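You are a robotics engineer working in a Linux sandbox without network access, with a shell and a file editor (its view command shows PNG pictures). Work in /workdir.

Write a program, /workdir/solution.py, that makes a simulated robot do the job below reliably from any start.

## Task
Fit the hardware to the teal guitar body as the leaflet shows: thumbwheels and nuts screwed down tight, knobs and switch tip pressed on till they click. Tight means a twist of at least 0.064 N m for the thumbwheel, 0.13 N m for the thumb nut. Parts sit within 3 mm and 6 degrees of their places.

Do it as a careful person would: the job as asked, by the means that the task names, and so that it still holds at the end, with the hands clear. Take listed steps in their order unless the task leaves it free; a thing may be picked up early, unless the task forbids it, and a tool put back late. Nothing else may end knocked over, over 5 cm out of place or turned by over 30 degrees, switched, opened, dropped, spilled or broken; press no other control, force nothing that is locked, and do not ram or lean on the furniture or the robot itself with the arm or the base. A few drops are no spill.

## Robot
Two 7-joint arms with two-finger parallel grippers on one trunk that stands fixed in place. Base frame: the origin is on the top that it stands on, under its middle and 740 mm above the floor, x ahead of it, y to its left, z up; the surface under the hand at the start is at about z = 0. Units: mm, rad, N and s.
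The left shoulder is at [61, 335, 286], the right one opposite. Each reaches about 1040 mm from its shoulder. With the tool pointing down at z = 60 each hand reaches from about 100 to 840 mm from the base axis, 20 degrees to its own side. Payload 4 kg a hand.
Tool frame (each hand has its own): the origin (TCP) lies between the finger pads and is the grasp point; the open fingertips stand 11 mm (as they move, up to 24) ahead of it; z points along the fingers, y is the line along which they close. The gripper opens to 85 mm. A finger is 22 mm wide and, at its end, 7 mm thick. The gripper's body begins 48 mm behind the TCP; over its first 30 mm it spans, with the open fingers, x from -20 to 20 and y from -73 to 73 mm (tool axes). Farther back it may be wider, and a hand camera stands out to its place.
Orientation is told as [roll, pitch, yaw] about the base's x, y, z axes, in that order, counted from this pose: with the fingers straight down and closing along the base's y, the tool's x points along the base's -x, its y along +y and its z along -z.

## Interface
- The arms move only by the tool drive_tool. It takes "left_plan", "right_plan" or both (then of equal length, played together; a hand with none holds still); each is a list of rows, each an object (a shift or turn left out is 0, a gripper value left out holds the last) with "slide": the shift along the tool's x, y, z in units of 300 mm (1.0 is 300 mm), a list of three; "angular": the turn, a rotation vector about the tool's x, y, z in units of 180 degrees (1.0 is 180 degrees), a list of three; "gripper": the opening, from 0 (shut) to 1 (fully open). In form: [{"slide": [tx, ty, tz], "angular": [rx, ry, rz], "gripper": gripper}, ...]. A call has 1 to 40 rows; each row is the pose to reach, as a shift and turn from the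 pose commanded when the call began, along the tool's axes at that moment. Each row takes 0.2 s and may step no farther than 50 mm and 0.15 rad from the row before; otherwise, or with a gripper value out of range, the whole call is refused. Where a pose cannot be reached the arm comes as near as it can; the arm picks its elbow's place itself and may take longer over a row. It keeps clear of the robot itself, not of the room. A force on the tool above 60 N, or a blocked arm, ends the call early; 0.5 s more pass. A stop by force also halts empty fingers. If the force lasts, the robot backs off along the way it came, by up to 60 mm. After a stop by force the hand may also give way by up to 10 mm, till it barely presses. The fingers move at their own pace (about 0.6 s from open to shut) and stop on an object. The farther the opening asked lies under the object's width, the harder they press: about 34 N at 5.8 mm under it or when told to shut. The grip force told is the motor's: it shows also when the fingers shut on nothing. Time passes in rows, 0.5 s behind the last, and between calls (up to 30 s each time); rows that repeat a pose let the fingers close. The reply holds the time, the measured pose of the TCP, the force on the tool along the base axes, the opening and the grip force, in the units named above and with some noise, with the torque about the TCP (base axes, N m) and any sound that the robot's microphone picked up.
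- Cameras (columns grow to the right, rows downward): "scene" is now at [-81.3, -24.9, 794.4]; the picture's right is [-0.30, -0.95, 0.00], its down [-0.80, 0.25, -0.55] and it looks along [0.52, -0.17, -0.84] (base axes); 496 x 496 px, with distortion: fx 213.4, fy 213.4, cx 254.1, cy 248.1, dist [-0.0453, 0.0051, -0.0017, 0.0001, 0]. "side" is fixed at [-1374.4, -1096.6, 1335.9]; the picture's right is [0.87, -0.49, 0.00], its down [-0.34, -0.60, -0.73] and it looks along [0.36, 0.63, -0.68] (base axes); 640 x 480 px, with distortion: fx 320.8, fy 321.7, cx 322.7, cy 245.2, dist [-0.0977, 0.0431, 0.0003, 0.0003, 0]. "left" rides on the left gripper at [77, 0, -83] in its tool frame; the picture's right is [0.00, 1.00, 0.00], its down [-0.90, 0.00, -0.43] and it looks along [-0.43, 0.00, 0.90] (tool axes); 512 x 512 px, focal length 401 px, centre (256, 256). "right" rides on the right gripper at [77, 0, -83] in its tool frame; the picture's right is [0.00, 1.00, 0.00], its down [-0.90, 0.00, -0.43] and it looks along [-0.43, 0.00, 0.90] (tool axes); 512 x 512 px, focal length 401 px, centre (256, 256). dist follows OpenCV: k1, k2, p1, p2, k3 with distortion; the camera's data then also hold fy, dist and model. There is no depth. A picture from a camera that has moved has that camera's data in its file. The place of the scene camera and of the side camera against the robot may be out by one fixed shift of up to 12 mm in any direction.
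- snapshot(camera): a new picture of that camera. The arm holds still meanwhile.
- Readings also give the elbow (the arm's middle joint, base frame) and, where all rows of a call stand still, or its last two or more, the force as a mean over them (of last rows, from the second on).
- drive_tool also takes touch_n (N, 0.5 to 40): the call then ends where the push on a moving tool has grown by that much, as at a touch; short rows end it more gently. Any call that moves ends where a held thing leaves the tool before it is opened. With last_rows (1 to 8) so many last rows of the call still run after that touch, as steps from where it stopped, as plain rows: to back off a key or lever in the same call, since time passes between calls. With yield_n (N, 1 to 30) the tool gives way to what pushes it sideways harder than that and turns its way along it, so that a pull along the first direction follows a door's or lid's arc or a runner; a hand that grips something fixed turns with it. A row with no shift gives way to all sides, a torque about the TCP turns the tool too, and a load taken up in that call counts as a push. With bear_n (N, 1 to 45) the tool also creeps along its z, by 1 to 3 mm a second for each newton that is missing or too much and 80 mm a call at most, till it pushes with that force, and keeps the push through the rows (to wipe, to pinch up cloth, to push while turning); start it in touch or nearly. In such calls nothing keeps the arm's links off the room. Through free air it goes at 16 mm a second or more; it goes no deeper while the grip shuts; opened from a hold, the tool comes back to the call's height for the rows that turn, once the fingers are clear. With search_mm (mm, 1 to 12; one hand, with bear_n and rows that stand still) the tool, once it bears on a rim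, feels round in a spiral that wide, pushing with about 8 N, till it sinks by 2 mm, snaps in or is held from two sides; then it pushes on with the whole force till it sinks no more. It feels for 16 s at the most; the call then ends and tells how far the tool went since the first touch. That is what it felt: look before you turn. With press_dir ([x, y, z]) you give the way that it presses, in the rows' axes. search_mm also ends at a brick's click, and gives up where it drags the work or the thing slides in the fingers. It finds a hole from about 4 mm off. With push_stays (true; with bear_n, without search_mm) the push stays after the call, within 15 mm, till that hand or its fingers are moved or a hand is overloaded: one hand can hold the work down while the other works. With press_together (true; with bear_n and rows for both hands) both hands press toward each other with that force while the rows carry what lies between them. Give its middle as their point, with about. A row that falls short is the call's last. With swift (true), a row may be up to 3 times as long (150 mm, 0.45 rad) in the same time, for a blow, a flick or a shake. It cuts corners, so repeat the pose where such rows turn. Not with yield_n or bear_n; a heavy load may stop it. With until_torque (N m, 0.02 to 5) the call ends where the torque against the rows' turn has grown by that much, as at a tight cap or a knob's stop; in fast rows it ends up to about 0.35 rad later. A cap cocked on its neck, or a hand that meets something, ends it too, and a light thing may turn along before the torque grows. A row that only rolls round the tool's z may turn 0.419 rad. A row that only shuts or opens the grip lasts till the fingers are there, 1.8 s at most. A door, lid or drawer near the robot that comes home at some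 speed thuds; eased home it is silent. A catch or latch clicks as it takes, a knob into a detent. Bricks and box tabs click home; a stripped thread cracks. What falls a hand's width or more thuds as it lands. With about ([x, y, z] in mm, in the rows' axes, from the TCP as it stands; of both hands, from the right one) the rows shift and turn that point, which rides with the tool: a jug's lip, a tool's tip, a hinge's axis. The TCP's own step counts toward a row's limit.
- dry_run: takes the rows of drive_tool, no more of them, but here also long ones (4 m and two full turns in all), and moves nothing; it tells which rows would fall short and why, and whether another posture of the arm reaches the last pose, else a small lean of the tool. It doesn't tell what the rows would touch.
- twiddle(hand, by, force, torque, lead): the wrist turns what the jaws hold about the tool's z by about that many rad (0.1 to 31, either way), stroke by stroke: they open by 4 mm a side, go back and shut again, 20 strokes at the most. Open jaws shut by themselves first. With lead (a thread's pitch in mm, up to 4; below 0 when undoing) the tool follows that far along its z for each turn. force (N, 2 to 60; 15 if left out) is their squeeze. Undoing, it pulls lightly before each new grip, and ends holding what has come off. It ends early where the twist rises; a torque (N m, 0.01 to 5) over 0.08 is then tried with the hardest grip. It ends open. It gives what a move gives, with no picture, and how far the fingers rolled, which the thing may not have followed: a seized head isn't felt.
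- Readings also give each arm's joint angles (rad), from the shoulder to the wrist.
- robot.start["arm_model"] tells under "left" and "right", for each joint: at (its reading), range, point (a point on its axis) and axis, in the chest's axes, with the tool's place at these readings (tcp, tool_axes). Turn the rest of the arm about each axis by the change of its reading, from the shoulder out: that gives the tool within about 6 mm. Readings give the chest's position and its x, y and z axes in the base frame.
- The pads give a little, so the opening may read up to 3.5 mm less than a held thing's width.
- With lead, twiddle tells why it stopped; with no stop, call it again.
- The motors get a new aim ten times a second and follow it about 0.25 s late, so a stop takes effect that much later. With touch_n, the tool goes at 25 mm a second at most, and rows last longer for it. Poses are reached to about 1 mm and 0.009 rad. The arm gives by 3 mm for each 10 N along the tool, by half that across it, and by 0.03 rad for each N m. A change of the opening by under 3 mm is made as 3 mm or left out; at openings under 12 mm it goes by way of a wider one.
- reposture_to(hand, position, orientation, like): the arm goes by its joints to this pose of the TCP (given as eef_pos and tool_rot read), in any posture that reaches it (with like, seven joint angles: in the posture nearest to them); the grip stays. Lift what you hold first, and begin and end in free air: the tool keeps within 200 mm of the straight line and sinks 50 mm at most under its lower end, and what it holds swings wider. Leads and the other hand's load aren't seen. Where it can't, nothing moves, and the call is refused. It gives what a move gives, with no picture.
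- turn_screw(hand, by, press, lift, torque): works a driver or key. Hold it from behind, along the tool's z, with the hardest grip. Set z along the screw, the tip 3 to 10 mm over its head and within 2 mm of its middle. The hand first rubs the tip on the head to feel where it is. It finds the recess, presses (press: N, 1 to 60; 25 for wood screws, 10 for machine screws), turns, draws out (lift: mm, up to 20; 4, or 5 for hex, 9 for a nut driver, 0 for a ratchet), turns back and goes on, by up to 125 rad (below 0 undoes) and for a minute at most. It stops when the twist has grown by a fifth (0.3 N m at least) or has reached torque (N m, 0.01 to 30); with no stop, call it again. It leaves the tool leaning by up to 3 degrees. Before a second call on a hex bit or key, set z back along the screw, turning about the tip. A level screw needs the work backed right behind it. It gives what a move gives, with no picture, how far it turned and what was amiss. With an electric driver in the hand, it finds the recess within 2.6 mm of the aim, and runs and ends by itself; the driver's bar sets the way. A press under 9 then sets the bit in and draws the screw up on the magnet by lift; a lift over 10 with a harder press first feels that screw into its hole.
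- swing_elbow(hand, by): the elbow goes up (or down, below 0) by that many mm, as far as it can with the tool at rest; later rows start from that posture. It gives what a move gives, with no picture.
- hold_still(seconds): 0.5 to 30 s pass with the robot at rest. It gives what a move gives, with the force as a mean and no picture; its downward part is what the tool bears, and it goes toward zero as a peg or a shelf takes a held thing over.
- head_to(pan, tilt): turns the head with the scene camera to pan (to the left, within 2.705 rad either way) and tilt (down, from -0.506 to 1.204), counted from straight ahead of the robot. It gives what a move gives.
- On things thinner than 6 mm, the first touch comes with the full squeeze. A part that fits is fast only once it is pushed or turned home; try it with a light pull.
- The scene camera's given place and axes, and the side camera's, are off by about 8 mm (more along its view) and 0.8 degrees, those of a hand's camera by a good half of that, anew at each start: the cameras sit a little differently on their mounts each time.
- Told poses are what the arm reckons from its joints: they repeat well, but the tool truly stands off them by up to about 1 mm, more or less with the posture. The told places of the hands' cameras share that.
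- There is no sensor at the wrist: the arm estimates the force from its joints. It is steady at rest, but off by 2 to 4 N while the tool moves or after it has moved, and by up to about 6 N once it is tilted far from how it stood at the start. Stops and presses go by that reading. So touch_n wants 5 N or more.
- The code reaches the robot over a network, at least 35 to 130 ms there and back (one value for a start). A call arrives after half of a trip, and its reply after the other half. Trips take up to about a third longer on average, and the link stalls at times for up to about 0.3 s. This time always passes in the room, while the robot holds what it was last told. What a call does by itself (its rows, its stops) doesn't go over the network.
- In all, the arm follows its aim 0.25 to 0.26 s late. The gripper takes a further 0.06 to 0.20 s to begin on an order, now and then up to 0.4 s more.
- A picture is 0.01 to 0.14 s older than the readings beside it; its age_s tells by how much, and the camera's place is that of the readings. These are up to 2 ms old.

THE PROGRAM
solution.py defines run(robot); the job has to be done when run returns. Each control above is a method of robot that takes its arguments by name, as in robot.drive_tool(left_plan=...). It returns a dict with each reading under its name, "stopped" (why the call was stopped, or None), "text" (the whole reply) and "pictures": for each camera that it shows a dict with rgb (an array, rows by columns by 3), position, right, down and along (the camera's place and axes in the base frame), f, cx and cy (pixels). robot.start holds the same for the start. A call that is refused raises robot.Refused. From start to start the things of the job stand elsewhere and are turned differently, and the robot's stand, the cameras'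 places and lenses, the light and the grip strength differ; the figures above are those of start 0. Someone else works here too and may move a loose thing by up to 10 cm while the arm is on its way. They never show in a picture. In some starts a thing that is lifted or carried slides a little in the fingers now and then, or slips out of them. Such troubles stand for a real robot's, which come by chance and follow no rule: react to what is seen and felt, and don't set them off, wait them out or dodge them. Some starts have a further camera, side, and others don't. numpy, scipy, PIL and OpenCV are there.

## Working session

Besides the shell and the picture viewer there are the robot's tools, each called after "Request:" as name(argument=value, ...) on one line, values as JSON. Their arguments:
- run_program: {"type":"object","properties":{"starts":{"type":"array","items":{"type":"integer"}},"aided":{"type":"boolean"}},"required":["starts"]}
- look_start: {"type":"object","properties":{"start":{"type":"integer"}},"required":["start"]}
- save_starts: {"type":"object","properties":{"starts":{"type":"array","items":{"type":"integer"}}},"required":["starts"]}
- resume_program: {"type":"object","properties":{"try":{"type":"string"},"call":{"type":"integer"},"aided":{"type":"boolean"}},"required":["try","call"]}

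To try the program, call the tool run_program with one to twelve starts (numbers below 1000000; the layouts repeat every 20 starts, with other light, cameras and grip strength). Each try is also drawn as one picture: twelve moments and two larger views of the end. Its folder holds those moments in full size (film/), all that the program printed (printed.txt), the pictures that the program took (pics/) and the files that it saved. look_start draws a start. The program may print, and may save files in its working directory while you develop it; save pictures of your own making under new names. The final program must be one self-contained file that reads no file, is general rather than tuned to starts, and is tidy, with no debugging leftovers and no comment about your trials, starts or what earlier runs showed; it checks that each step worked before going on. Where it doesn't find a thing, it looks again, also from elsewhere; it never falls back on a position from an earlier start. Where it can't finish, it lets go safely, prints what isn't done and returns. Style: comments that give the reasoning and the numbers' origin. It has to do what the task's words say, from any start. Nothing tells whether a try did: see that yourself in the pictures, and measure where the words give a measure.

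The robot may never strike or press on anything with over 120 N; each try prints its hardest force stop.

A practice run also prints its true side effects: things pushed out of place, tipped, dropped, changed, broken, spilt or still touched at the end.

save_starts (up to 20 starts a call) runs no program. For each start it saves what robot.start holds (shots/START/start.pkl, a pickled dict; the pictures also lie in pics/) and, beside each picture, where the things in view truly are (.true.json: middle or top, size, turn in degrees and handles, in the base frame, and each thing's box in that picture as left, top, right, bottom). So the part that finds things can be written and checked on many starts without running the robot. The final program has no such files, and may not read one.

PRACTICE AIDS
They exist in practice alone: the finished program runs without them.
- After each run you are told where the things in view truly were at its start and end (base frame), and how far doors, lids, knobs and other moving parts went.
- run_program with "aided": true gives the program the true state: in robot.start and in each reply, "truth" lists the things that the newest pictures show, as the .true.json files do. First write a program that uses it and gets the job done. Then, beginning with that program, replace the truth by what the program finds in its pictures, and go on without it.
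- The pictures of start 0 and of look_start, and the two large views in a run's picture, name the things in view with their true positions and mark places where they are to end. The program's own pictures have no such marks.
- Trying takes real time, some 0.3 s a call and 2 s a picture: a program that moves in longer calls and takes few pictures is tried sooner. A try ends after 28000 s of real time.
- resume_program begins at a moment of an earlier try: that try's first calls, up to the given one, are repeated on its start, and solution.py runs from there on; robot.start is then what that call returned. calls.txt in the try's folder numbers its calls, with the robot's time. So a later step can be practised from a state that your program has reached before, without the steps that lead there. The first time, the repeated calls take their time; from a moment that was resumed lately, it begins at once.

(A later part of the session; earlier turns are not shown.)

```bash
cd /workdir; cat src/a_head.py src/c_arm.py src/d_room.py
```

```text
"""Fit the hardware to the teal guitar body in the leaflet's order.

Units are mm, rad and N; places are in the base frame unless a name says otherwise.
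"""
import collections
import contextlib
import copy
import functools
import itertools
import math
import operator
import re

import cv2
import numpy as np
from scipy import ndimage
from scipy.spatial.transform import Rotation

UP = np.array([0.0, 0.0, 1.0])


class Trouble(Exception):
    """A step did not work; the text says what was seen or felt."""


class OutOfReach(Trouble):
    """An arm cannot get to a pose; nothing has moved."""


# ---------------------------------------------------------------- geometry

def wrap(angle, period=2 * math.pi):
    return (angle + period / 2) % period - period / 2


def arccos(cosine):
    return math.acos(min(1.0, max(-1.0, cosine)))


def first(candidates):
    """The first that is not None or empty."""
    return next(filter(None, candidates), None)


def unit(vector):
    return vector / np.maximum(np.linalg.norm(vector, axis=-1, keepdims=True), 1e-9)


def turn(rotation_vector):
    return cv2.Rodrigues(np.array(rotation_vector, float))[0]


def turn_z(angle):
    c, s = math.cos(angle), math.sin(angle)
    return np.array([[c, -s, 0.0], [s, c, 0.0], [0.0, 0.0, 1.0]])


def turn_y(angle):
    c, s = math.cos(angle), math.sin(angle)
    return np.array([[c, 0.0, s], [0.0, 1.0, 0.0], [-s, 0.0, c]])


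class Pose:
    """A place p and three axes, the columns of R. a @ b is b seen from the frame that holds a."""

    def __init__(self, p=(0.0, 0.0, 0.0), R=np.eye(3)):
        self.p = np.array(p, float)
        self.R = R

    def __matmul__(self, other):
        return Pose(self.apply(other.p), self.R @ other.R)

    def apply(self, points):
        return np.asarray(points, float) @ self.R.T + self.p

    def local(self, points):
        return (np.asarray(points, float) - self.p) @ self.R

    def inverse(self):
        return Pose(-self.p @ self.R, self.R.T)

    def shifted(self, by):
        return Pose(self.p + by, self.R)

    def towards(self, other, shares):
        """The poses at these shares of the straight way to another."""
        swing = Rotation.from_matrix(self.R.T @ other.R).as_rotvec()
        return [Pose(self.p + share * (other.p - self.p), self.R @ turn(share * swing)) for share in shares]

    def gap(self, other):
        """Distance and angle to another pose."""
        return np.linalg.norm(other.p - self.p), arccos((np.trace(self.R.T @ other.R) - 1) / 2)

    @property
    def yaw(self):
        return math.atan2(self.R[1, 0], self.R[0, 0])


def upright(p, yaw=0.0):
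    return Pose(p, turn_z(yaw))


def tool_axes(heading, lean=0.0):
    """Fingers down and the camera towards heading; a lean above 0 lifts the camera's side."""
    return turn_z(heading) @ np.diag([1.0, -1.0, -1.0]) @ turn_y(lean)


# ---------------------------------------------------------------- arms

UPPER_ARM, FOREARM, WRIST_TO_TCP = 421.0, 314.0, 309.0    # from robot.start["arm_model"]
SHOULDERS = {'left': np.array([60.0, 330.0, 286.0]), 'right': np.array([60.0, -330.0, 286.0])}
ROW_MM, ROW_RAD = 45.0, 0.135   # a tenth under the limits of one row
FULL_OPEN = 85.0
PAD_HALF = 11.0                 # half a finger's width


def tip_reach(opening):
    """How far the fingertips stand ahead of the TCP: 11 mm when open, on 57 mm parallel links."""
    return math.sqrt(57.0 ** 2 - (opening / 2 - 5.9) ** 2) - 32.8


def hand_balls(width, spare=0.0):
    """The hand as balls (x, y, z, radius) in the tool frame, for all openings from width to width + spare.

    The fingers' balls are points on their edges."""
    tip, opening = tip_reach(width), min(width + spare, FULL_OPEN)
    inner, balls = opening / 2, []
    for side in (-1, 1):
        # A pad is 7 to 8 mm thick; 6.5 mm up its backing makes that 13 mm.
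        balls += [(x, side * y, z, 1.0) for x in (-PAD_HALF, 0, PAD_HALF)
                  for y, z in ((width / 2, tip), (inner + 8, tip), (inner + 13, tip - 6.5), (inner + 14, tip - 22))]
        balls += [(0, side * (inner + 10), tip - 42, 18.0), (0, side * (38 + opening / 6), -52, 23.0)]
    balls += [(0, 0, -70, 30.0), (-34, 0, -103, 30.0), (60, 0, -105, 26.0), (85, 0, -97, 24.0), (52, 0, -160, 34.0)]
    balls += [(0, 0, -z, 47.0) for z in (112, 150, 190, 230, 270, 309)]
    return np.array(balls)


def hand_corners(opening):
    """Convex pieces, in the tool frame, that cover what the hand's camera sees of the hand."""
    tip, inner = tip_reach(opening), opening / 2
    section = ((inner - 1, tip + 2), (inner + 11, tip + 2), (inner + 17, tip - 6), (inner - 1, tip - 60),
               (inner + 45, tip - 38), (inner + 70, tip - 60))
    fingers = [[(x, side * y, z) for x in (-14, 14) for y, z in section] for side in (-1, 1)]
    return fingers + [[(x, y, -46) for x in (0, 22) for y in (-50, 50)]]


def radius_for(shoulder_angle, rise):
    """How far out the wrist is, at this rise over the shoulder, when the upper arm leans out by that angle."""
    drop = UPPER_ARM * math.cos(shoulder_angle) - rise
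    return UPPER_ARM * math.sin(shoulder_angle) + math.sqrt(max(FOREARM ** 2 - drop ** 2, 0.0))


def straight(start, goal, step=10.0):
    """Poses along the straight way, both ends included."""
    distance, angle = start.gap(goal)
    return start.towards(goal, np.linspace(0, 1, 2 + int(max(distance / step, angle / 0.06))))


def paced(path):
    """Cut a finely sampled path into rows that keep within a row's limits and start and end gently."""
    gaps = [a.gap(b) for a, b in zip(path, path[1:])]
    run = np.cumsum([0.0] + [max(d / ROW_MM, a / ROW_RAD) + 1e-9 for d, a in gaps])
    if run[-1] < 0.1:
        return path[-1:]
    middles = np.arange(math.ceil(run[-1]) + 2) + 0.5
    steps = np.minimum(2, np.minimum(middles, middles[::-1]))
    places = np.interp(np.cumsum(steps) * run[-1] / steps.sum(), run, np.arange(len(path)))
    index = np.minimum(places.astype(int), len(path) - 2)
    return [path[i].towards(path[i + 1], [place - i])[0] for i, place in zip(index, places)]


class Arm:
    """One arm with its gripper and camera. aim is the pose from which the next rows count."""

    def __init__(self, robot, name):
        self.robot, self.name = robot, name
        self.side = 1 if name == 'left' else -1
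        self.shoulder = SHOULDERS[name]
        self.reply = robot.start
        self.aim = self.pose
        self.mount = np.zeros(6)    # see View.remount
        self.grey = None            # see View.tones
        self.heard_click = False
        self.parked = False
        self.load = None            # the part in the fingers
        self.held = None            # its pose in the tool's frame
        self.across = 0.0           # its width between the pads
        self.holding = 0.0          # the opening read when it was gripped

    # ---- readings

    def read(self, key):
        return np.array(self.reply[f'{self.name}_{key}'], float)

    @property
    def pose(self):
        axes = Rotation.from_euler('xyz', self.read('tool_rot')).as_matrix() @ np.diag([-1.0, 1.0, -1.0])
        return Pose(self.read('eef_pos'), axes)

    @property
    def width(self):
        return min(float(self.read('gripper_width')), FULL_OPEN)

    @property
    def lift(self):
        """The upward force on the tool. It has an offset, so only its changes count."""
        return self.read('contact_force')[2]

    @property
    def lost_load(self):
        """The fingers are told to shut for as long as they hold, so they close on when a part slips out."""
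        return self.load is not None and self.width < self.holding - 3

    def check_load(self):
        if self.lost_load:
            raise Trouble(f'the {self.load.kind.name} has left the fingers')

    def call(self, control, **arguments):
        """Use one of the robot's controls. Returns why it ended early, or None."""
        try:
            self.reply = getattr(self.robot, control)(**arguments)
        except self.robot.Refused as refusal:
            raise Trouble(f'{control} was refused: {refusal}') from None
        text = self.reply['text']
        self.heard_click |= bool(re.search(r'heard:.*(snap|click)', text))
        log_call(self, control, arguments)  # DEV
        return self.reply['stopped'] or ('a row was out of reach' if 'out of reach' in text else None)

    def look(self):
        self.settle()
        self.check_load()
        view = View(self.robot.snapshot(camera=self.name)['pictures'][self.name]).remount(self.mount)
        view.tool, view.grey = self.pose, self.grey
        for corners in hand_corners(self.width):
            view.hide(view.tool.apply(corners))
        log_view(self, view)  # DEV
        return view

    def would_show(self, poses, points):
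        """For each pose of the tool, the share of the points that its camera has in view past fingers and load."""
        view = View(self.robot.start['pictures'][self.name])
        view.camera = HAND_CAMERA
        load = [self.held.apply(corners) for corners in self.load.kind.blocks] if self.load else []
        for corners in hand_corners(self.width) + load:
            view.hide(corners)
        return [view.shows(view.project(pose.local(points))).mean() for pose in poses]

    # ---- moving

    def plan(self, rows, opening=None):
        plan, before = [], np.zeros(3)
        for pose in rows:
            step = self.aim.inverse() @ pose
            angular = Rotation.from_matrix(step.R).as_rotvec()
            # Past half a turn the vector has to grow on instead of flipping over.
            before = min(angular, angular - 2 * math.pi * unit(angular), key=lambda v: np.linalg.norm(v - before))
            row = {'slide': (step.p / 300).tolist(), 'angular': (before / math.pi).tolist()}
            if opening is not None:
                row['gripper'] = min(opening / FULL_OPEN, 1.0)
            plan.append(row)
        return {f'{self.name}_plan': plan}

    def drive(self, rows, opening=None, **options):
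        """Play the rows. Returns why they ended early, or None."""
        while rows:
            # Rows are given as turns from the call's first pose; beyond 2.8 rad a new call is begun.
            count = next((k for k, row in enumerate(rows[:40]) if k and self.aim.gap(row)[1] > 2.8), 40)
            batch, rows = rows[:count], rows[count:]
            stopped = self.call('drive_tool', **self.plan(batch, opening), **options)
            self.aim = batch[-1]
            if stopped or 'bear_n' in options:
                self.settle()
                return stopped
        return None

    def settle(self):
        """Wait till the arm has stopped swaying, and count on from where it stands.

        The arm stays up to 1 mm off what is commanded; counting from the reading takes that out."""
        for _ in range(6):
            before = self.pose
            self.call('hold_still', seconds=0.5)
            if before.gap(self.pose)[0] < 0.12:
                break
        self.aim = self.pose

    def grip(self, opening):
        self.drive([self.aim], opening)

    def slide(self, goal):
        """A short, straight move through free air."""
        stopped = self.drive(paced(straight(self.aim, goal)))
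        if stopped:
            raise Trouble(f'the {self.name} arm was stopped: {stopped}')

    def approach(self, goal, rises):
        """Come down over goal in stages, ending at the last of the rises.

        Each stop is off to the side by a steady part and by about 0.3 mm of chance. Going by the
        mean of all stops takes out the one without chasing the other."""
        for count, rise in enumerate(rises, 2):
            self.slide(goal.shifted(rise * UP))
            self.aim = self.aim.shifted((self.pose.p - self.aim.p) / count)

    def feel(self, *poses, step=1.5):
        """Go slowly through these poses or to the first touch. Returns how far above the last the tool ends."""
        rows = [row for start, goal in zip((self.aim, *poses), poses) for row in straight(start, goal, step)[1:]]
        # The force reading is off by up to 4 N on the move, so 7 N is the lightest sure touch.
        self.drive(rows, touch_n=7)
        return self.pose.p[2] - poses[-1].p[2]

    def push(self, force, **options):
        """Bear straight down."""
        return self.drive([self.aim] * 5, bear_n=force, press_dir=(-self.aim.R[2]).tolist(), **options)

    def ease(self, unloaded):
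        """Take the push off, or the hand would jump down on opening. The arm gives 0.3 mm a newton."""
        for _ in range(3):
            if self.lift - unloaded > 3:
                self.drive(straight(self.aim, self.aim.shifted(UP * 0.3 * (self.lift - unloaded - 1)), 3)[1:])
                self.settle()

    def can_follow(self, rows):
        """Ask the robot. dry_run takes only 40 rows, but long ones, so the rows are thinned out."""
        rows = rows[::-math.ceil(len(rows) / 40)][::-1]
        try:
            text = self.robot.dry_run(**self.plan(rows))['text']
        except self.robot.Refused:
            return False
        if 'every row is in reach' not in text: log('   dry run:', len(rows), re.sub(r'(, \d+)+(, \d+)', r' ..\2', text)[:170].replace('\n', ' / '))  # DEV
        if f' {len(rows)} (row' in text and 'no clear posture' in text:
            raise OutOfReach(f'the {self.name} arm does not reach {rows[-1].p.round()}')
        return 'every row is in reach' in text

    def raise_elbow(self):
        """The arm picks its elbow's place itself. All planning here assumes that it stands up."""
        if abs(self.read('joint angles')[2]) > 0.9 and self.read('joint angles')[1] > 0:
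            self.call('swing_elbow', hand=self.name, by=300)
            self.settle()
        _, shoulder, twist, *_ = self.read('joint angles')
        if (abs(twist) > 1.3 or shoulder < -0.1) and self.aim.p[2] > 250:
            # The shoulder has flipped over; the way back leads through the upright upper arm.
            _, azimuth, _, _, _, roll = self.polar(self.aim)
            goal = self.from_polar([radius_for(0, 330), azimuth, 307, 0, 0, np.clip(roll, -2, 2)])
            angles = Rotation.from_matrix(goal.R @ np.diag([-1.0, 1.0, -1.0])).as_euler('xyz')
            with contextlib.suppress(Trouble):
                self.call('reposture_to', hand=self.name, position=goal.p.tolist(), orientation=angles.tolist(),
                          like=self.joints_for(goal))
                self.settle()

    # ---- a rough model of the arm, for choosing poses and ways

    def elbow_for(self, pose):
        """The wrist's middle, and the elbow's place when it stands straight above the line to it."""
        wrist = pose.p - WRIST_TO_TCP * pose.R[:, 2]
        offset = wrist - self.shoulder
        distance, radius = math.hypot(*offset), max(math.hypot(*offset[:2]), 1e-6)
        cosine = (UPPER_ARM ** 2 + distance ** 2 - FOREARM ** 2) / (2 * UPPER_ARM * distance)
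        rise = math.atan2(offset[2], radius) + arccos(cosine)
        return wrist, self.shoulder + UPPER_ARM * np.append(offset[:2] / radius * math.cos(rise), math.sin(rise))

    def joints_for(self, pose):
        """The joint angles for a pose with the elbow up."""
        wrist, elbow = self.elbow_for(pose)
        azimuth = math.atan2(wrist[1] - self.shoulder[1], wrist[0] - self.shoulder[0])
        out, across, _ = turn_z(azimuth).T
        upper, fore, (x, y, z) = (elbow - self.shoulder) / UPPER_ARM, unit(wrist - elbow), pose.R.T
        twist = math.atan2(z @ across, z @ (fore[2] * out - (fore @ out) * UP))
        return [-self.side * azimuth, math.atan2(upper @ out, upper[2]), 0.0, arccos(upper @ fore),
                self.side * twist, arccos(fore @ z), -self.side * math.atan2(fore @ y, fore @ x)]

    def strain(self, pose):
        """0 for a comfortable pose, more near joint limits and singular postures, infinite beyond."""
        distance = math.hypot(*(pose.p - WRIST_TO_TCP * pose.R[:, 2] - self.shoulder))
        # The elbow's range allows 244 to 735 mm from shoulder to wrist.
        if not 252 < distance < 724:
            return math.inf
        swing, shoulder, _, _, twist, bend, roll = self.joints_for(pose)
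        if abs(swing) > 2.4 or shoulder < 0.05 or abs(twist) > 2 or bend > 1.92 or abs(roll) > 2.65:
            return math.inf
        return (max(0.0, 290 - distance) / 60 + max(0.0, distance - 680) / 60 + 8 * max(0.0, 0.22 - shoulder)
                + 3 * max(0.0, 0.45 - bend) + 0.1 * abs(roll) + 1.5 * max(0.0, abs(roll) - 1.9))

    def polar(self, pose):
        """A pose as the arm sees it: the wrist's radius and azimuth about the shoulder, the TCP's
        height, and the tool's tilt (two values) and roll against the arm's upright plane."""
        offset = pose.p - WRIST_TO_TCP * pose.R[:, 2] - self.shoulder
        azimuth = math.atan2(offset[1], offset[0])
        axes = turn_z(-azimuth) @ pose.R
        across = math.hypot(axes[0, 2], axes[1, 2])
        tilt = np.array([axes[1, 2], -axes[0, 2], 0.0]) * math.atan2(across, -axes[2, 2]) / max(across, 1e-9)
        level = turn(-tilt) @ axes
        roll = math.atan2(level[1, 0], level[0, 0])
        # Of roll's values a turn apart, the one that the last joint has.
        last_joint = -self.side * self.joints_for(pose)[6]
        return np.array([math.hypot(*offset[:2]), azimuth, pose.p[2], *tilt[:2], last_joint + wrap(roll - last_joint)])

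    def from_polar(self, polar):
        radius, azimuth, z, tilt_x, tilt_y, roll = polar
        axes = turn_z(azimuth) @ turn([tilt_x, tilt_y, 0.0]) @ tool_axes(roll)
        p = self.shoulder + turn_z(azimuth)[:, 0] * radius + WRIST_TO_TCP * axes[:, 2]
        return Pose([p[0], p[1], z], axes)

    def raised(self, pose, height):
        """The pose lifted straight up towards this height, as far as the arm goes with ease."""
        while pose.p[2] < height - 0.1:
            higher = pose.shifted(UP * min(20, height - pose.p[2]))
            if self.strain(higher) > max(self.strain(pose) + 0.5, 1.5):
                break
            pose = higher
        return pose

    def crossings(self, leave, arrive, height):
        """Paths at this height from one pose to another: the straight one, and swings round the shoulder.

        A swing rolls the way that the last joint allows, not the shortest way, and keeps the upper arm
        leaning out, since upright it is singular and may flip over. Its different radii give a choice
        of ways past the mast."""
        def aloft(polar, radius):
            rise = height + WRIST_TO_TCP * math.cos(math.hypot(*polar[3:5])) - self.shoulder[2]
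            least = max(radius_for(0.22, rise), math.sqrt(max(265 ** 2 - rise ** 2, 0.0)))
            most = math.sqrt(max(722 ** 2 - rise ** 2, 0.0))
            return np.r_[min(max(radius, least), most), polar[1], height, polar[3:]]

        start, end = self.polar(leave), self.polar(arrive)
        if np.allclose(leave.p[:2], self.aim.p[:2]):
            last_joint = -self.side * self.read('joint angles')[6]
            start[5] = last_joint + wrap(start[5] - last_joint)
        across = straight(leave, arrive)
        worst = max(self.strain(leave), self.strain(arrive)) + 0.5
        if abs(end[5] - start[5]) + abs(end[1] - start[1]) < 3 and max(map(self.strain, across)) < worst:
            yield across
        fine = [15, 0.03, 15, 0.08, 0.08, 0.1]      # steps of about 15 mm in each of the polar values
        for radii in [(start[0], end[0])] + [(radius, radius) for radius in (end[0], start[0], 450, 350, 550)]:
            corners = [aloft(start, start[0]), aloft(start, radii[0]), aloft(end, radii[1]), aloft(end, end[0])]
            swing = [self.from_polar(polar) for a, b in zip(corners, corners[1:])
                     for polar in np.linspace(a, b, 2 + int(np.abs((b - a) / fine).max()))]
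            yield straight(leave, swing[0]) + swing + straight(swing[-1], arrive)

    def balls(self, poses, hand):
        """Hand, forearm and upper arm as balls in the base frame: their centres for each pose, and their radii."""
        wrists, elbows = np.moveaxis([self.elbow_for(pose) for pose in poses], 1, 0)
        links = [wrists + (elbows - wrists) * k / 4 for k in (1, 2, 3, 4)]
        links += [elbows + (self.shoulder - elbows) * k / 5 for k in (1, 2)]
        hands = np.array([pose.apply(hand[:, :3]) for pose in poses])
        return np.hstack([hands, np.stack(links, 1)]), np.r_[hand[:, 3], np.full(6, 60.0)]

    def hand(self):
        """The hand as it is now, with what it holds, as balls in the tool frame."""
        balls = hand_balls(self.width)
        if self.load is None:
            return balls
        points = self.held.apply(self.load.kind.corners)
        return np.vstack([balls, np.column_stack([points, np.ones(len(points))])])

    def rods(self, pose, elbow):
        wrist = pose.p - WRIST_TO_TCP * pose.R[:, 2]
        return [Rod(self.shoulder, elbow, 60), Rod(elbow, wrist, 60), Rod(wrist, pose.p, 100)]

    def parking(self, azimuth=1.2):
        """A pose out to its own side and above everything."""
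        return self.from_polar([470, self.side * azimuth, 330, 0, 0, 0])


# ---------------------------------------------------------------- obstacles

AMPLE = 12.0    # a gap beyond which more room is no gain


class Rod:
    def __init__(self, start, end, radius):
        self.start, self.span, self.radius = np.array(start, float), np.subtract(end, start), radius

    def gaps(self, centres, radii):
        offset = centres - self.start
        share = np.clip(offset @ self.span / (self.span @ self.span), 0, 1)
        return np.linalg.norm(offset - share[..., None] * self.span, axis=-1) - self.radius - radii


class Prism:
    """A polygon, widened by a margin, that stands on the table and reaches up to top."""

    def __init__(self, polygon, top, margin=0.0):
        self.polygon, self.top, self.margin = np.asarray(polygon, float)[:, :2], top, margin
        self.middle = self.polygon.mean(0)
        self.radius = np.linalg.norm(self.polygon - self.middle, axis=1).max()

    def gaps(self, centres, radii):
        above = np.maximum(centres[..., 2] - self.top, 0)
        level = np.sqrt((centres[..., 0] - self.middle[0]) ** 2 + (centres[..., 1] - self.middle[1]) ** 2) - self.radius
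        # Only near balls are worth the exact distance.
        near = np.maximum(level, above) < radii + 30
        if near.any():
            offset = centres[near][:, None, :2] - self.polygon
            edges = np.roll(self.polygon, -1, 0) - self.polygon
            share = np.clip((offset * edges).sum(-1) / (edges * edges).sum(-1), 0, 1)
            crossed = (offset[..., 1] < 0) != (offset[..., 1] < edges[:, 1])
            crossed &= (offset[..., 0] * edges[:, 1] < offset[..., 1] * edges[:, 0]) == (edges[:, 1] > 0)
            outside = crossed.sum(1) % 2 == 0
            level[near] = np.linalg.norm(offset - share[..., None] * edges, axis=-1).min(1) * outside
        gaps = np.sqrt(np.maximum(level - self.margin, 0) ** 2 + above ** 2) - radii
        # Heights are known well, so whatever passes over the top is as good as clear.
        return np.where(above > radii, np.maximum(gaps, AMPLE), gaps)


def hull(points):
    return cv2.convexHull(np.asarray(points, np.float32)[:, :2].copy())[:, 0].astype(float)


def circle(diameter, x=0.0, y=0.0, corners=24):
    """The polygon whose sides touch the circle."""
    angles, radius = np.arange(corners) * 2 * math.pi / corners, diameter / 2 / math.cos(math.pi / corners)
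    return np.stack([x + radius * np.cos(angles), y + radius * np.sin(angles)], 1)


def box(length, width, x=0.0, y=0.0):
    return np.array([(-1, -1), (1, -1), (1, 1), (-1, 1)]) * [length / 2, width / 2] + [x, y]


# The robot's fixed parts, measured in its own pictures: the mast's foot, bracket, pole and head,
# and each arm's column with the socket box behind it.
ROBOT_FEET = [Prism(circle(104), 50), Prism(box(150, 66, -18), 118)]
ROBOT_FEET += [Prism(polygon, top) for x, y, _ in SHOULDERS.values()
               for polygon, top in ((circle(96, x, y), 335), (box(50, 70, x - 40, y), 130))]
COLUMNS = [Rod(shoulder * [1, 1, 0], shoulder, 48) for shoulder in SHOULDERS.values()]
MAST = [Rod((0, 0, 100), (-170, 0, 700), 25), Rod((-170, 0, 700), (-90, 0, 800), 80)]
```

```bash
cd /workdir; cat dev/tail.py dev/rv.py dev/build.sh dev/sim.py dev/t_lean.py dev/ed.py
```

```text
import pickle, time, traceback
np.set_printoptions(suppress=True, linewidth=220, precision=2)
cv2.setNumThreads(1)
class Cut(BaseException): pass
_CUT = []; _LOG = []; _T = [0.0]; _N = [0]; _VIEWS = []; _FITS = []
def log(*a):
    if not _LOG: _LOG.append(open('log.txt', 'w'))
    print(f'{_T[0]:6.0f} #{_N[0]}', *[round(float(x), 2) if isinstance(x, (float, np.floating)) else x for x in a], file=_LOG[0], flush=True)
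def log_call(arm, control, args):
    r = arm.reply; _T[0] = r['time']
    if _T[0] > globals().get('CUT', 4800) and not _CUT: _CUT.append(1); raise Cut('time is up')
    extra = [l for l in r['text'].split('\n') if l and not re.match(r'(time|left_|right_|chest|head pan|stops so far|(left|right) joints allow)', l)]
    if r['stopped'] or extra: log('      ', control, {k: v for k, v in args.items() if not k.endswith('plan')}, '->', r['stopped'], '|', ' / '.join(extra)[:260])
def log_view(arm, view):
    _N[0] += 1
    _VIEWS.append(dict(n=_N[0], arm=arm.name, jpg=cv2.imencode('.png', view.rgb.astype(np.uint8))[1] if False else None, told=(view.told.p, view.told.R), focal=view.focal, centre=view.centre, mount=arm.mount, grey=arm.grey, tool=(view.tool.p, view.tool.R), w=arm.width, t=_T[0],
        load=arm.load and arm.load.kind.name, held=arm.load and (arm.held.p, arm.held.R)))
    view.n = _N[0]
    with open('views.pkl', 'ab') as f: pickle.dump(_VIEWS[-1], f)
def log_fit(views, edges, pose):
    with open('fits.pkl', 'ab') as f: pickle.dump(([v.n for v in views], pose.p, pose.R, edges.name), f)
def log_state(b):
    pickle.dump(dict(body=(b.body.p, b.body.R), parts=[(p.kind.name, p.pose.p, p.pose.R) for p in b.parts], heights=b.room.heights, mat=b.room.mat, mounts=[a.mount for a in b.arms], greys=[a.grey for a in b.arms]), open('state.pkl', 'wb'))
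def log_step(b, kind, seat):
    log('---', kind.name, seat.p)
    P = lambda p: p and (p.p, p.R)
    part = lambda p: dict(kind=p.kind.name, pose=P(p.pose), ends_known=p.ends_known, fast=p.fast, tries=p.tries, seat=P(p.seat), home=p.home and p.kind.seats.index(p.home))
    with open('steps.pkl', 'ab') as f: pickle.dump(dict(n=_N[0], t=_T[0], kind=kind.name, seat=kind.seats.index(seat), body=P(b.body), parts=[part(p) for p in b.parts], phantoms=[part(p) for p in b.phantoms],
        failures=[(b.arms.index(a), P(p)) for a, p in b.failures], plank=[(p.polygon, p.top) for p in b.plank], overviews=[v.n for v in b.overviews],
        arms=[dict(reply={k: v for k, v in a.reply.items() if k != 'pictures'}, aim=P(a.aim), parked=a.parked, load=a.load and b.parts.index(a.load), held=P(a.held), holding=a.holding) for a in b.arms]), f)
def run(robot):
    fitter = Fitter(robot)
    try:
        fitter.survey()
        gave = 0
        for kind in globals().get('only', lambda f: LEAFLET_ORDER)(fitter):
            for seat in kind.seats:
                try:
                    if gave < 4: fitter.fit(kind, seat)
                except Exception as trouble:
                    gave += 1
                    print('gave up', trouble); log('GAVE UP', traceback.format_exc()); fitter.finish()
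    except (Exception, Cut) as trouble: print('Stopped', trouble); log('STOP', traceback.format_exc())
    try: fitter.finish()
    except Exception: log(traceback.format_exc()); print(traceback.format_exc()[-400:])
    import resource; log('END cpu', time.process_time(), 'MB', resource.getrusage(0).ru_maxrss // 1024)

def drill(f, kind, how, rng):
    """Dev only: let a part fall, or mislead the program about which way up it is; then let it stand the part up again."""
    seat = kind.seats[0]
    log('=== drill', kind.name, how)
    for _ in range(4):
        loose = [p for p in f.parts if p.kind is kind and p.seat is None]
        move = f.next_move(loose[0], seat)
        if how == 'lie':
            loose[0].swap_ends(); move = f.next_move(loose[0], seat); marks, kind.marks = kind.marks, np.zeros((0, 2)); edges = kind.edges
            kind.edges = edges + edges.moved(kind.inverted.offset)[len(solid(kind.outline, 0, kind.height).points):]
            try: ok = f.take(move)
            finally:
                kind.marks, kind.edges = marks, edges
                if not move.arm.load: loose[0].swap_ends()
        else: ok = f.take(move)
        if ok: break
    arm = move.arm
    if how == 'lie': f.hand_over(arm)
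    else:
        spots = f.free_spots(arm.load, arm.pose.p)[:8] if how != 'body' else [f.body.apply([rng.uniform(-120, 100), rng.uniform(-70, 70), 0]) for _ in range(8)]
        poses = [Pose(s + UP * rng.uniform(90, 130), tool_axes(rng.uniform(0, 6.28), rng.uniform(-.3, .6)) @ turn([rng.choice([-1, 1]) * rng.uniform(.7, 1.5), 0, 0])) for s in spots for _ in range(40)]
        poses = [p for p in poses if arm.strain(p) < 1 and f.clearance(arm, [p], arm.hand(), f.obstacles() + f.idle_arm(arm), 15)[0] > 0]
        for p in poses:
            with contextlib.suppress(Trouble):
                f.go(arm, p); break
        arm.grip(arm.width + 25); arm.grip(0); arm.settle(); log('dropped at', arm.pose.p)
        f.recover(arm, False)
    done = []
    def insert(arm, seat):
        part = arm.load; f.set_aside(arm); log('drill done', kind.name, part.middle); print('drill done', kind.name, part.middle.round()); part.home = seat; done.append(part)
    def next_move(part, seat):
        return Fitter.next_move(f, part, seat)
    f.insert = insert
    keep = [p for p in f.parts if p.kind is kind and any(np.linalg.norm(o.middle - p.middle[:2]) < 3 for o in f.origins)]
    for p in keep: p.seat = f.body.inverse() @ p.pose
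    try: f.fit(kind, seat)
    finally:
        del f.insert
        for p in done: p.home = None
        for p in keep: p.seat = None

def drills(f, plans):
    key = int(abs(f.robot.start['left_eef_pos'][0]) * 10 + abs(f.robot.start['right_eef_pos'][1]) * 1000)
    rng = np.random.default_rng(key)
    for kind, how in plans:
        try: drill(f, kind, how, rng)
        except Exception as trouble:
            print('drill failed', kind.name, trouble); log('DRILL FAILED', traceback.format_exc()); f.finish()
    return []

def slippery(f, first_chance=1.0, later_chance=0.35, limit=800):
    """Dev only: open the fingers at a random row of a carry, as a slip would; give up a seat after limit seconds."""
    key = int(abs(f.robot.start['left_eef_pos'][0]) * 10 + abs(f.robot.start['right_eef_pos'][1]) * 1000)
    rng = np.random.default_rng(key); S = dict(seat=None, t=0, drops=0, armed=False)
    step, take = f.step_towards, f.take
    def step_towards(kind, seat):
        if S['seat'] is not seat: S.update(seat=seat, t=_T[0], drops=0)
        if _T[0] - S['t'] > limit: raise RuntimeError('too long: ' + kind.name)
        return step(kind, seat)
    def take_(move):
        ok = take(move)
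        S['armed'] = ok and move.target.p[2] > 25 and S['drops'] < 2 and rng.random() < (later_chance if S['drops'] else first_chance)
        return ok
    f.step_towards, f.take = step_towards, take_
    for arm in f.arms:
        def drive(rows, opening=None, arm=arm, **o):
            if S['armed'] and arm.load is not None and len(rows) > 9 and not o:
                S['armed'] = False; S['drops'] += 1
                r = int(rng.integers(1, min(27, len(rows) - 4))); rows = rows[:r + 4]
                while arm.aim.gap(rows[-1])[1] > 2.8: rows = rows[:-1]; r = len(rows) - 4
                plan = arm.plan(rows)
                for row in plan[arm.name + '_plan'][r:]: row['gripper'] = min(1.0, (arm.across + 14) / 85)
                arm.call('drive_tool', **plan); arm.settle(); arm.grip(0); arm.settle()
                log('=== DROP', arm.load.kind.name, 'row', r, 'at', rows[r].p, 'now', arm.pose.p)
                return 'dropped'
            return Arm.drive(arm, rows, opening, **o)
        arm.drive = drive
    seek = f.seek
    def seek_(kind, near=None):
        try: return seek(kind, near)
        finally:
            f.arms[0].settle()
            for t in f.arms[0].reply.get('truth') or []:
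                if kind.name.split()[-1] in str(t.get('name')): log('   truth', str({k: v for k, v in t.items() if k not in ('box', 'handles', 'size')})[:160])
    f.seek = seek_
    return key

def halves(f):
    key = slippery(f)
    if np.random.default_rng(key + 1).random() < 0.42: return LEAFLET_ORDER[:5]
    things = f.things
    f.things = lambda but=None: things(but) + [Prism(f.body.apply(lifted(box(14, 88, -41), 0)), f.body.p[2] + 19, 0.7)]
    return LEAFLET_ORDER[5:]

def truth_of(f, arm, part):
    t = [t for t in f.robot.snapshot(camera=arm.name).get('truth') or [] if t['name'] == part.kind.name]
    return min(t, key=lambda t: math.dist(t['centre'][:2], part.middle[:2])) if t else None

def drag_test(f):
    key = int(abs(f.robot.start['left_eef_pos'][0]) * 10 + abs(f.robot.start['right_eef_pos'][1]) * 1000)
    for n, kind in enumerate((SWITCH_RING, GUARD, TAILPIECE, VOLUME_KNOB)):
      try:
        part = first(p for p in f.parts if p.kind is kind)
        if kind.rest:
            spots = f.free_spots(part, part.middle)
            spots.sort(key=lambda s: (s[2] > 1) != (key + n) % 2)
            for _ in range(3):
                move = first(m for m in f.moves(part, [upright(s, y) for s in spots for y in (0, 1.57, 3.14, -1.57)]) if m.cost < 3.5)
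                if f.take(move): break
            f.put_down(move.arm, move.target)
        for how, force in (('drag', 6), ('drag', 14), ('push', 0)):
            f.look_closely(part, np.arange(8) * math.pi / 4); f.ground(part)
            obstacles, best = f.obstacles(part), None
            for a in np.arange(12) * math.pi / 6:
                d = turn_z(a)[:, 0]
                pts = np.array([part.pose.apply(kind.corners) + s * d for s in (15, 30, 45)]) * [1, 1, 0] + UP * 4
                gap = min(o.gaps(pts, 0.1).min() for o in f.things(part) + [f.room] + ROBOT_FEET)
                if any(f.room.floor(p) != f.room.floor(part.middle) for p in pts[-1]): gap -= 8
                back = 0 if how == 'drag' else ((part.middle - part.pose.apply(kind.corners)) @ d).max() + 17
                z = part.middle[2] + kind.height / 2 + 1.2 if how == 'drag' else part.frame.p[2] + 1.2
                poses = [tool_for(Hold(0, a + h, 0, *(part.middle - back * d)[:2], z), 0, -PAD_HALF) for h in (0, math.pi)]
                for arm in f.arms:
                    c = f.easiest(arm, poses, hand_balls(0), obstacles)
                    if c.pose is not None and arm.strain(c.pose.shifted(50 * d)) < 1.5 and (best is None or c.cost - min(gap, 12) < best[0]): best = c.cost - min(gap, 12), arm, c.pose, d, back
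            _, arm, pose, d, back = best
            arm.grip(0); f.go(arm, pose.shifted(UP * 40), part); t0 = truth_of(f, arm, part)
            arm.approach(pose, (18, 6)); unloaded = arm.lift
            arm.feel(pose.shifted(-UP * 4))
            if how == 'push': arm.ease(unloaded); arm.slide(arm.aim.shifted(UP * 0.8))
            p0 = arm.pose.p
            rows = straight(arm.aim, arm.aim.shifted((40 + 6 * (how == 'push')) * d), 4)[1:]
            stopped = arm.drive(rows, bear_n=force) if how == 'drag' else arm.drive(rows, touch_n=12)
            arm.settle(); F = arm.read('contact_force'); p1 = arm.pose.p
            arm.ease(unloaded); arm.slide(arm.aim.shifted(UP * 40)); t1 = truth_of(f, arm, part)
            moved = np.subtract(t1['centre'], t0['centre'])
            print(kind.name, how, force, 'floor', f.room.floor(part.middle), 'hand', (p1 - p0).round(1), 'part', moved, 'turn', t1['yaw'] - t0['yaw'], 'tilt', t1['tilt'], 'F', F, stopped)
            part.pose = upright(part.pose.p + moved * [1, 1, 0], math.radians(t1['yaw']))
      except Exception as e: print(kind.name, 'failed', repr(e)); log(traceback.format_exc())
    return []
"""Views of a run: R=load('012_start9'); R[n] is a View."""
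from ds import *
import json,os
from mont import mont
def stream(f):
    out=[]
    if not os.path.exists(f): return out
    with open(f,'rb') as h:
        while True:
            try: out.append(pickle.load(h))
            except EOFError: return out
class Run:
    def __init__(s,name):
        s.d=glob.glob('/workdir/runs/'+name+'*')[0] if not os.path.isdir('/workdir/runs/'+name) else '/workdir/runs/'+name
        s.meta={m['n']:m for m in stream(s.d+'/views.pkl')}
        s.fits=stream(s.d+'/fits.pkl')
        s.state=pickle.load(open(s.d+'/state.pkl','rb')) if os.path.exists(s.d+'/state.pkl') else None
        s.files=[(f,json.load(open(f[:-3]+'json'))) for f in sorted(glob.glob(s.d+'/pics/*.png'),key=lambda f:int(os.path.basename(f).split('_')[0])) if ('left' in f or 'right' in f) and not os.path.basename(f).startswith('000_')]
    def file(s,n):
        m=s.meta[n]
        if n<=len(s.files) and np.linalg.norm(np.array(s.files[n-1][1]['position'])-m['told'][0])<0.3: return s.files[n-1][0]
        c=[(np.linalg.norm(np.array(j['position'])-m['told'][0])+0.001*abs(k+1-n),f) for k,(f,j) in enumerate(s.files)]
        d,f=min(c); assert d<1,('no picture',n); return f
    def __getitem__(s,n):
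        m=s.meta[n]; p,R=m['told']
        v=View(dict(rgb=cv2.imread(s.file(n))[...,::-1],position=p,right=R[:,0],down=R[:,1],along=R[:,2],f=m['focal'][0],fy=m['focal'][1],cx=m['centre'][0],cy=m['centre'][1]))
        k=int(m['arm']=='right')
        v.remount(m['mount'] if np.any(m['mount']) or not s.state else s.state['mounts'][k]); v.grey=m['grey'] if m['grey'] is not None or not s.state else s.state['greys'][k]
        v.tool=Pose(*m['tool']); v.n=n; v.meta=m
        for c in hand_corners(m['w']): v.hide(v.tool.apply(c))
        return v
KINDS={k.name:k for k in LEAFLET_ORDER}
def crop(v,at,half=60,zoom=4,edges=(),gamma=1.0):
    c=v.project(np.array(at,float)); x0,y0=int(c[0])-half,int(c[1])-half
    im=(255*(v.rgb[...,::-1]/255)**gamma).astype(np.uint8)
    M=np.array([[zoom,0,-x0*zoom+(zoom-1)/2],[0,zoom,-y0*zoom+(zoom-1)/2]],float)
    im=cv2.warpAffine(im,M,(2*half*zoom,)*2,flags=cv2.INTER_CUBIC)
    for e,col in zip(edges,[(0,0,255),(0,255,0),(255,0,255)]):
        for p in v.project(e.points[e.seen_from(v.camera.p)]):
            q=M@[p[0],p[1],1]; cv2.circle(im,(int(round(q[0])),int(round(q[1]))),1,col,-1)
    cv2.putText(im,'#%d'%v.n,(3,14),0,0.5,(0,255,255),1)
    return im

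class Fake:
    """Enough of a robot for planning."""
    class Refused(Exception): pass
    start={f'{n}_{k}':v for n in('left','right') for k,v in (('eef_pos',[0,0,0]),('tool_rot',[0,0,0]),('gripper_width',85))}
    start['pictures']={n:dict(rgb=np.zeros((512,512,3)),position=[0,0,0],right=[1,0,0],down=[0,1,0],along=[0,0,1],f=401,cx=256,cy=256) for n in ('left','right')}
def set_pose(arm,pose,w=None):
    r=arm.reply=dict(arm.reply); n=arm.name
    r[n+'_eef_pos']=pose.p; r[n+'_tool_rot']=Rotation.from_matrix(pose.R@np.diag([-1.,1,-1])).as_euler('xyz')
    r[n+'_joint angles']=arm.joints_for(pose); r[n+'_elbow']=arm.elbow_for(pose)[1]; arm.aim=pose
    if w is not None: r[n+'_gripper_width']=w
def offline(b):
    for a in b.arms:
        a.can_follow=lambda rows:True; a.raise_elbow=lambda:None; a.settle=lambda:None
        def drive(rows,opening=None,a=a,**o): set_pose(a,rows[-1],opening); a.last=rows
        a.drive=drive
    return b
def from_survey(R):
    b=Fitter(Fake); s=R.state; b.body=Pose(*s['body']); b.parts=[Part(KINDS[k],Pose(p,Rm)) for k,p,Rm in s['parts']]
    b.overviews=[R[n] for n in R.meta if R.meta[n]['grey'] is None]
    for a,m,g in zip(b.arms,s['mounts'],s['greys']): a.mount=m; a.grey=g; set_pose(a,a.parking()); a.parked=True
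    b.first_views=list(b.overviews); b.origins=[p.prism() for p in b.parts]; b.map_room(); return offline(b)

def from_step(R,n):
    """The state at the last step that began at or before picture n."""
    s=[s for s in stream(R.d+'/steps.pkl') if s['n']<=n][-1]; b=from_survey(R); P=lambda x:x and Pose(*x)
    def part(d):
        p=Part(KINDS[d['kind']],P(d['pose'])); p.ends_known=d['ends_known']; p.fast=d['fast']; p.tries=d.get('tries',0); p.seat=P(d['seat']); p.home=None if d['home'] is None else p.kind.seats[d['home']]; return p
    extra=len(s['overviews'])>len(b.overviews)
    b.body=P(s['body']); b.parts=[part(d) for d in s['parts']]; b.phantoms=[part(d) for d in s['phantoms']]; b.failures=[(b.arms[x[0]],P(x[1])) for x in s['failures'] if isinstance(x[0],int)]; b.plank=[Prism(p,t,.5) for p,t in s['plank']]
    if extra: b.overviews=[R[k] for k in s['overviews']]; b.map_room()
    for a,d in zip(b.arms,s['arms']):
        a.reply=d['reply']; a.aim=P(d['aim']); a.parked=d['parked']; a.load=None if d['load'] is None else b.parts[d['load']]; a.held=P(d['held']); a.holding=d['holding']; a.across=a.holding+1
    b.kind=KINDS[s['kind']]; b.seat=b.kind.seats[s['seat']]
    return b
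#!/bin/bash
# usage: build.sh final | build.sh dev [extra python]
cd /workdir
if [ "$1" = final ]; then cat src/*.py | grep -v '# DEV$' > solution.py
else cat src/*.py dev/tail.py > solution.py; echo "$2" >> solution.py; fi
python -c "import ast;ast.parse(open('solution.py').read())" && wc -l solution.py
"""Offline job: planning and travel only."""
import sys; sys.path.insert(0,'/workdir/dev')
import rv, ds
from rv import *
LAY={0:'017_start20',1:'017_start21',2:'016_start22',3:'017_start23',5:'017_start25',6:'017_start26',7:'016_start27',9:'016_start29',10:'017_start30',11:'016_start31',12:'017_start32',13:'017_start33',14:'016_start34',15:'017_start35',16:'017_start36',17:'017_start37',19:'017_start39'}
if os.path.exists('/workdir/dev/lay.json'): LAY.update({int(k):v for k,v in json.load(open('/workdir/dev/lay.json')).items()})
OUT=[]
def logger(*a): OUT.append(' '.join(str(round(float(x),2)) if isinstance(x,(float,np.floating)) else str(x) for x in a))
class Dummy:
    def __init__(s,arm): s.tool=arm.pose; s.camera=arm.pose@HAND_CAMERA
def fake(b,strict=8):
    b.truth={}
    for a in b.arms:
        def can_follow(rows,a=a):
            o=b.other(a); g=b.clearance(a,rows,a.hand(),o.rods(o.pose,o.read('elbow'))[:2]+COLUMNS[:1]*(a.name=='right')+COLUMNS[1:]*(a.name=='left'))
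            if g[-1]<strict: logger('REFUSED goal',g[-1]); raise OutOfReach('goal')
            if g.min()<min(strict,g[0]-.5): logger('refused way',g.min()); return False
            return True
        def drive(rows,opening=None,a=a,**o):
            if opening==0 and getattr(b,'expect',None): opening=b.expect-1
            set_pose(a,rows[-1],opening if opening is None else min(opening,85)); a.rows=getattr(a,'rows',0)+len(rows)
            if 'bear_n' in o: a.heard_click=True
        def call(control,a=a,**k): a.reply['text']='fingers rolled: 0'; return 'torque'
        a.can_follow=can_follow; a.drive=drive; a.call=call; a.look=lambda a=a:Dummy(a); a.reply[a.name+'_contact_force']=[0,0,0]
    def shut(arm,part,width,pick): b.expect=width; Fitter.shut(arm,part,width,pick); b.expect=None
    def refit_loose(arm,part,pose): return b.look_twice(arm,pose,part.pose.apply(part.kind.corners),part)[-1]
    def tell_ends(part): 
        part.shows_hole=lambda v,z:z==0; Fitter.tell_ends(b,part)
    def look_round(part): raise Stop('no move')
    b.shut=shut; b.refit_loose=refit_loose; b.refit_held=lambda *a:None; b.refit_body=lambda *a:True; b.tell_ends=tell_ends; b.look_round=look_round
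    return b
class Stop(Exception): pass
def setup():
    ds.log=logger; Part.measure=lambda *a:np.ones(2); ds.log_fit=lambda *a:None; ds.print=lambda *a:None
def summary():
    s=''
    for l in OUT:
        w=l.split()
        if w[0]=='move':
            i=w.index('cost'); s+=' %s%s%s'%(w[i-1][0],w[i+1][:3],'/%s'%w[i+5] if float(w[i+5]) else '')
        elif w[0]=='TROUBLE': s+=' [%s]'%l[8:60]
        elif 'by way of' in l: s+=' via'
        elif 'no view' in l: s+=' nv'
        elif w[0] in('REFUSED','refused'): s+=w[0][0]
    OUT.clear(); return s
def job(L):
    b=from_survey(Run(LAY[L])); setup(); fake(b); out=''; t0=time.process_time()
    b.plank=[]; ps=b.parts; b.parts=[]; b.origins=[]; b.adopt([(1,p) for p in ps],0); OUT.clear()
    for kind in LEAFLET_ORDER:
        for seat in kind.seats:
            t=time.process_time()
            if not [p for p in b.parts if p.kind is kind and p.seat is None]: res=' absent'
            else:
                try: b.fit(kind,seat); res=''
                except (Trouble,Stop) as e: res=' FAILED %s'%e
            s=summary()+res; t=time.process_time()-t
            if seat in b.free_seats(kind):
                p=first(p for p in b.parts if p.kind is kind and p.seat is None) or Part(kind,None)
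                if p.pose is None: b.parts.append(p)
                else: s+=str(p.middle.round())
                p.pose=b.body@seat; p.home=p.seat=seat
                for a in b.arms: a.load=None; set_pose(a,a.parking())
            if (len(s)>11 and kind is not TIP) or len(s)>34 or t>20 or s[2:5]>'2.6': out+='\n    %s:%s (%.0fs)'%(kind.name,s,t)
    return 'L%d cpu %.0f rows %d'%(L,time.process_time()-t0,sum(a.rows for a in b.arms))+out
if __name__=='__main__':
    from multiprocessing import Pool
    for r in Pool(2,maxtasksperchild=1).imap(job,[int(a) for a in sys.argv[1:]] or sorted(LAY)): print(r,flush=True)
import sys; sys.path.insert(0,'/workdir/dev')
from rv import *
for name,n in (('019_start48',119),('019_start50',138),('019_start51',149)):
    R=Run(name); b=from_step(R,n)
    for p in b.parts:
        if p.kind is b.kind and p.seat is None and p.middle[2]>40:
            t=time.time(); print(name,p.kind.name,p.middle,'leans',p.leans,np.degrees(Rotation.from_matrix(b.body.R.T@p.pose.R).as_rotvec()), 'started',b.started(b.kind,b.seat) is p)
            m=b.next_move(p,b.seat)
            print('   ',m and (m.arm.name,round(m.cost,2),m.width,p.pose.local(m.pick.p),m.pick.R[:,2],m.target.p),round(time.time()-t,1))
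            obs=b.obstacles(p); free=[]
            for g in grips(p):
                for a in b.arms:
                    c=b.easiest(a,[f(p.frame@al@g.tool) for al in p.kind.alike for f in (lambda x:x,lambda x:levelled(x,g.width))],hand_balls(g.width,SPARE),obs)
                    if c.pose is not None: free.append((round(c.cost+g.cost,1),a.name,g.width,g.tool.p.round(0).tolist()))
            print('   ',len(free),sorted(free)[:5])
def sub(f,a,b,n=1):
    s=open(f).read(); assert s.count(a)>=1,(f,a); assert n!=1 or s.count(a)==1,(f,a,s.count(a)); open(f,'w').write(s.replace(a,b))
def between(f,a,b,new):
    s=open(f).read(); i=s.index(a); j=s.index(b,i) if b else len(s); open(f,'w').write(s[:i]+new+s[j:])
```

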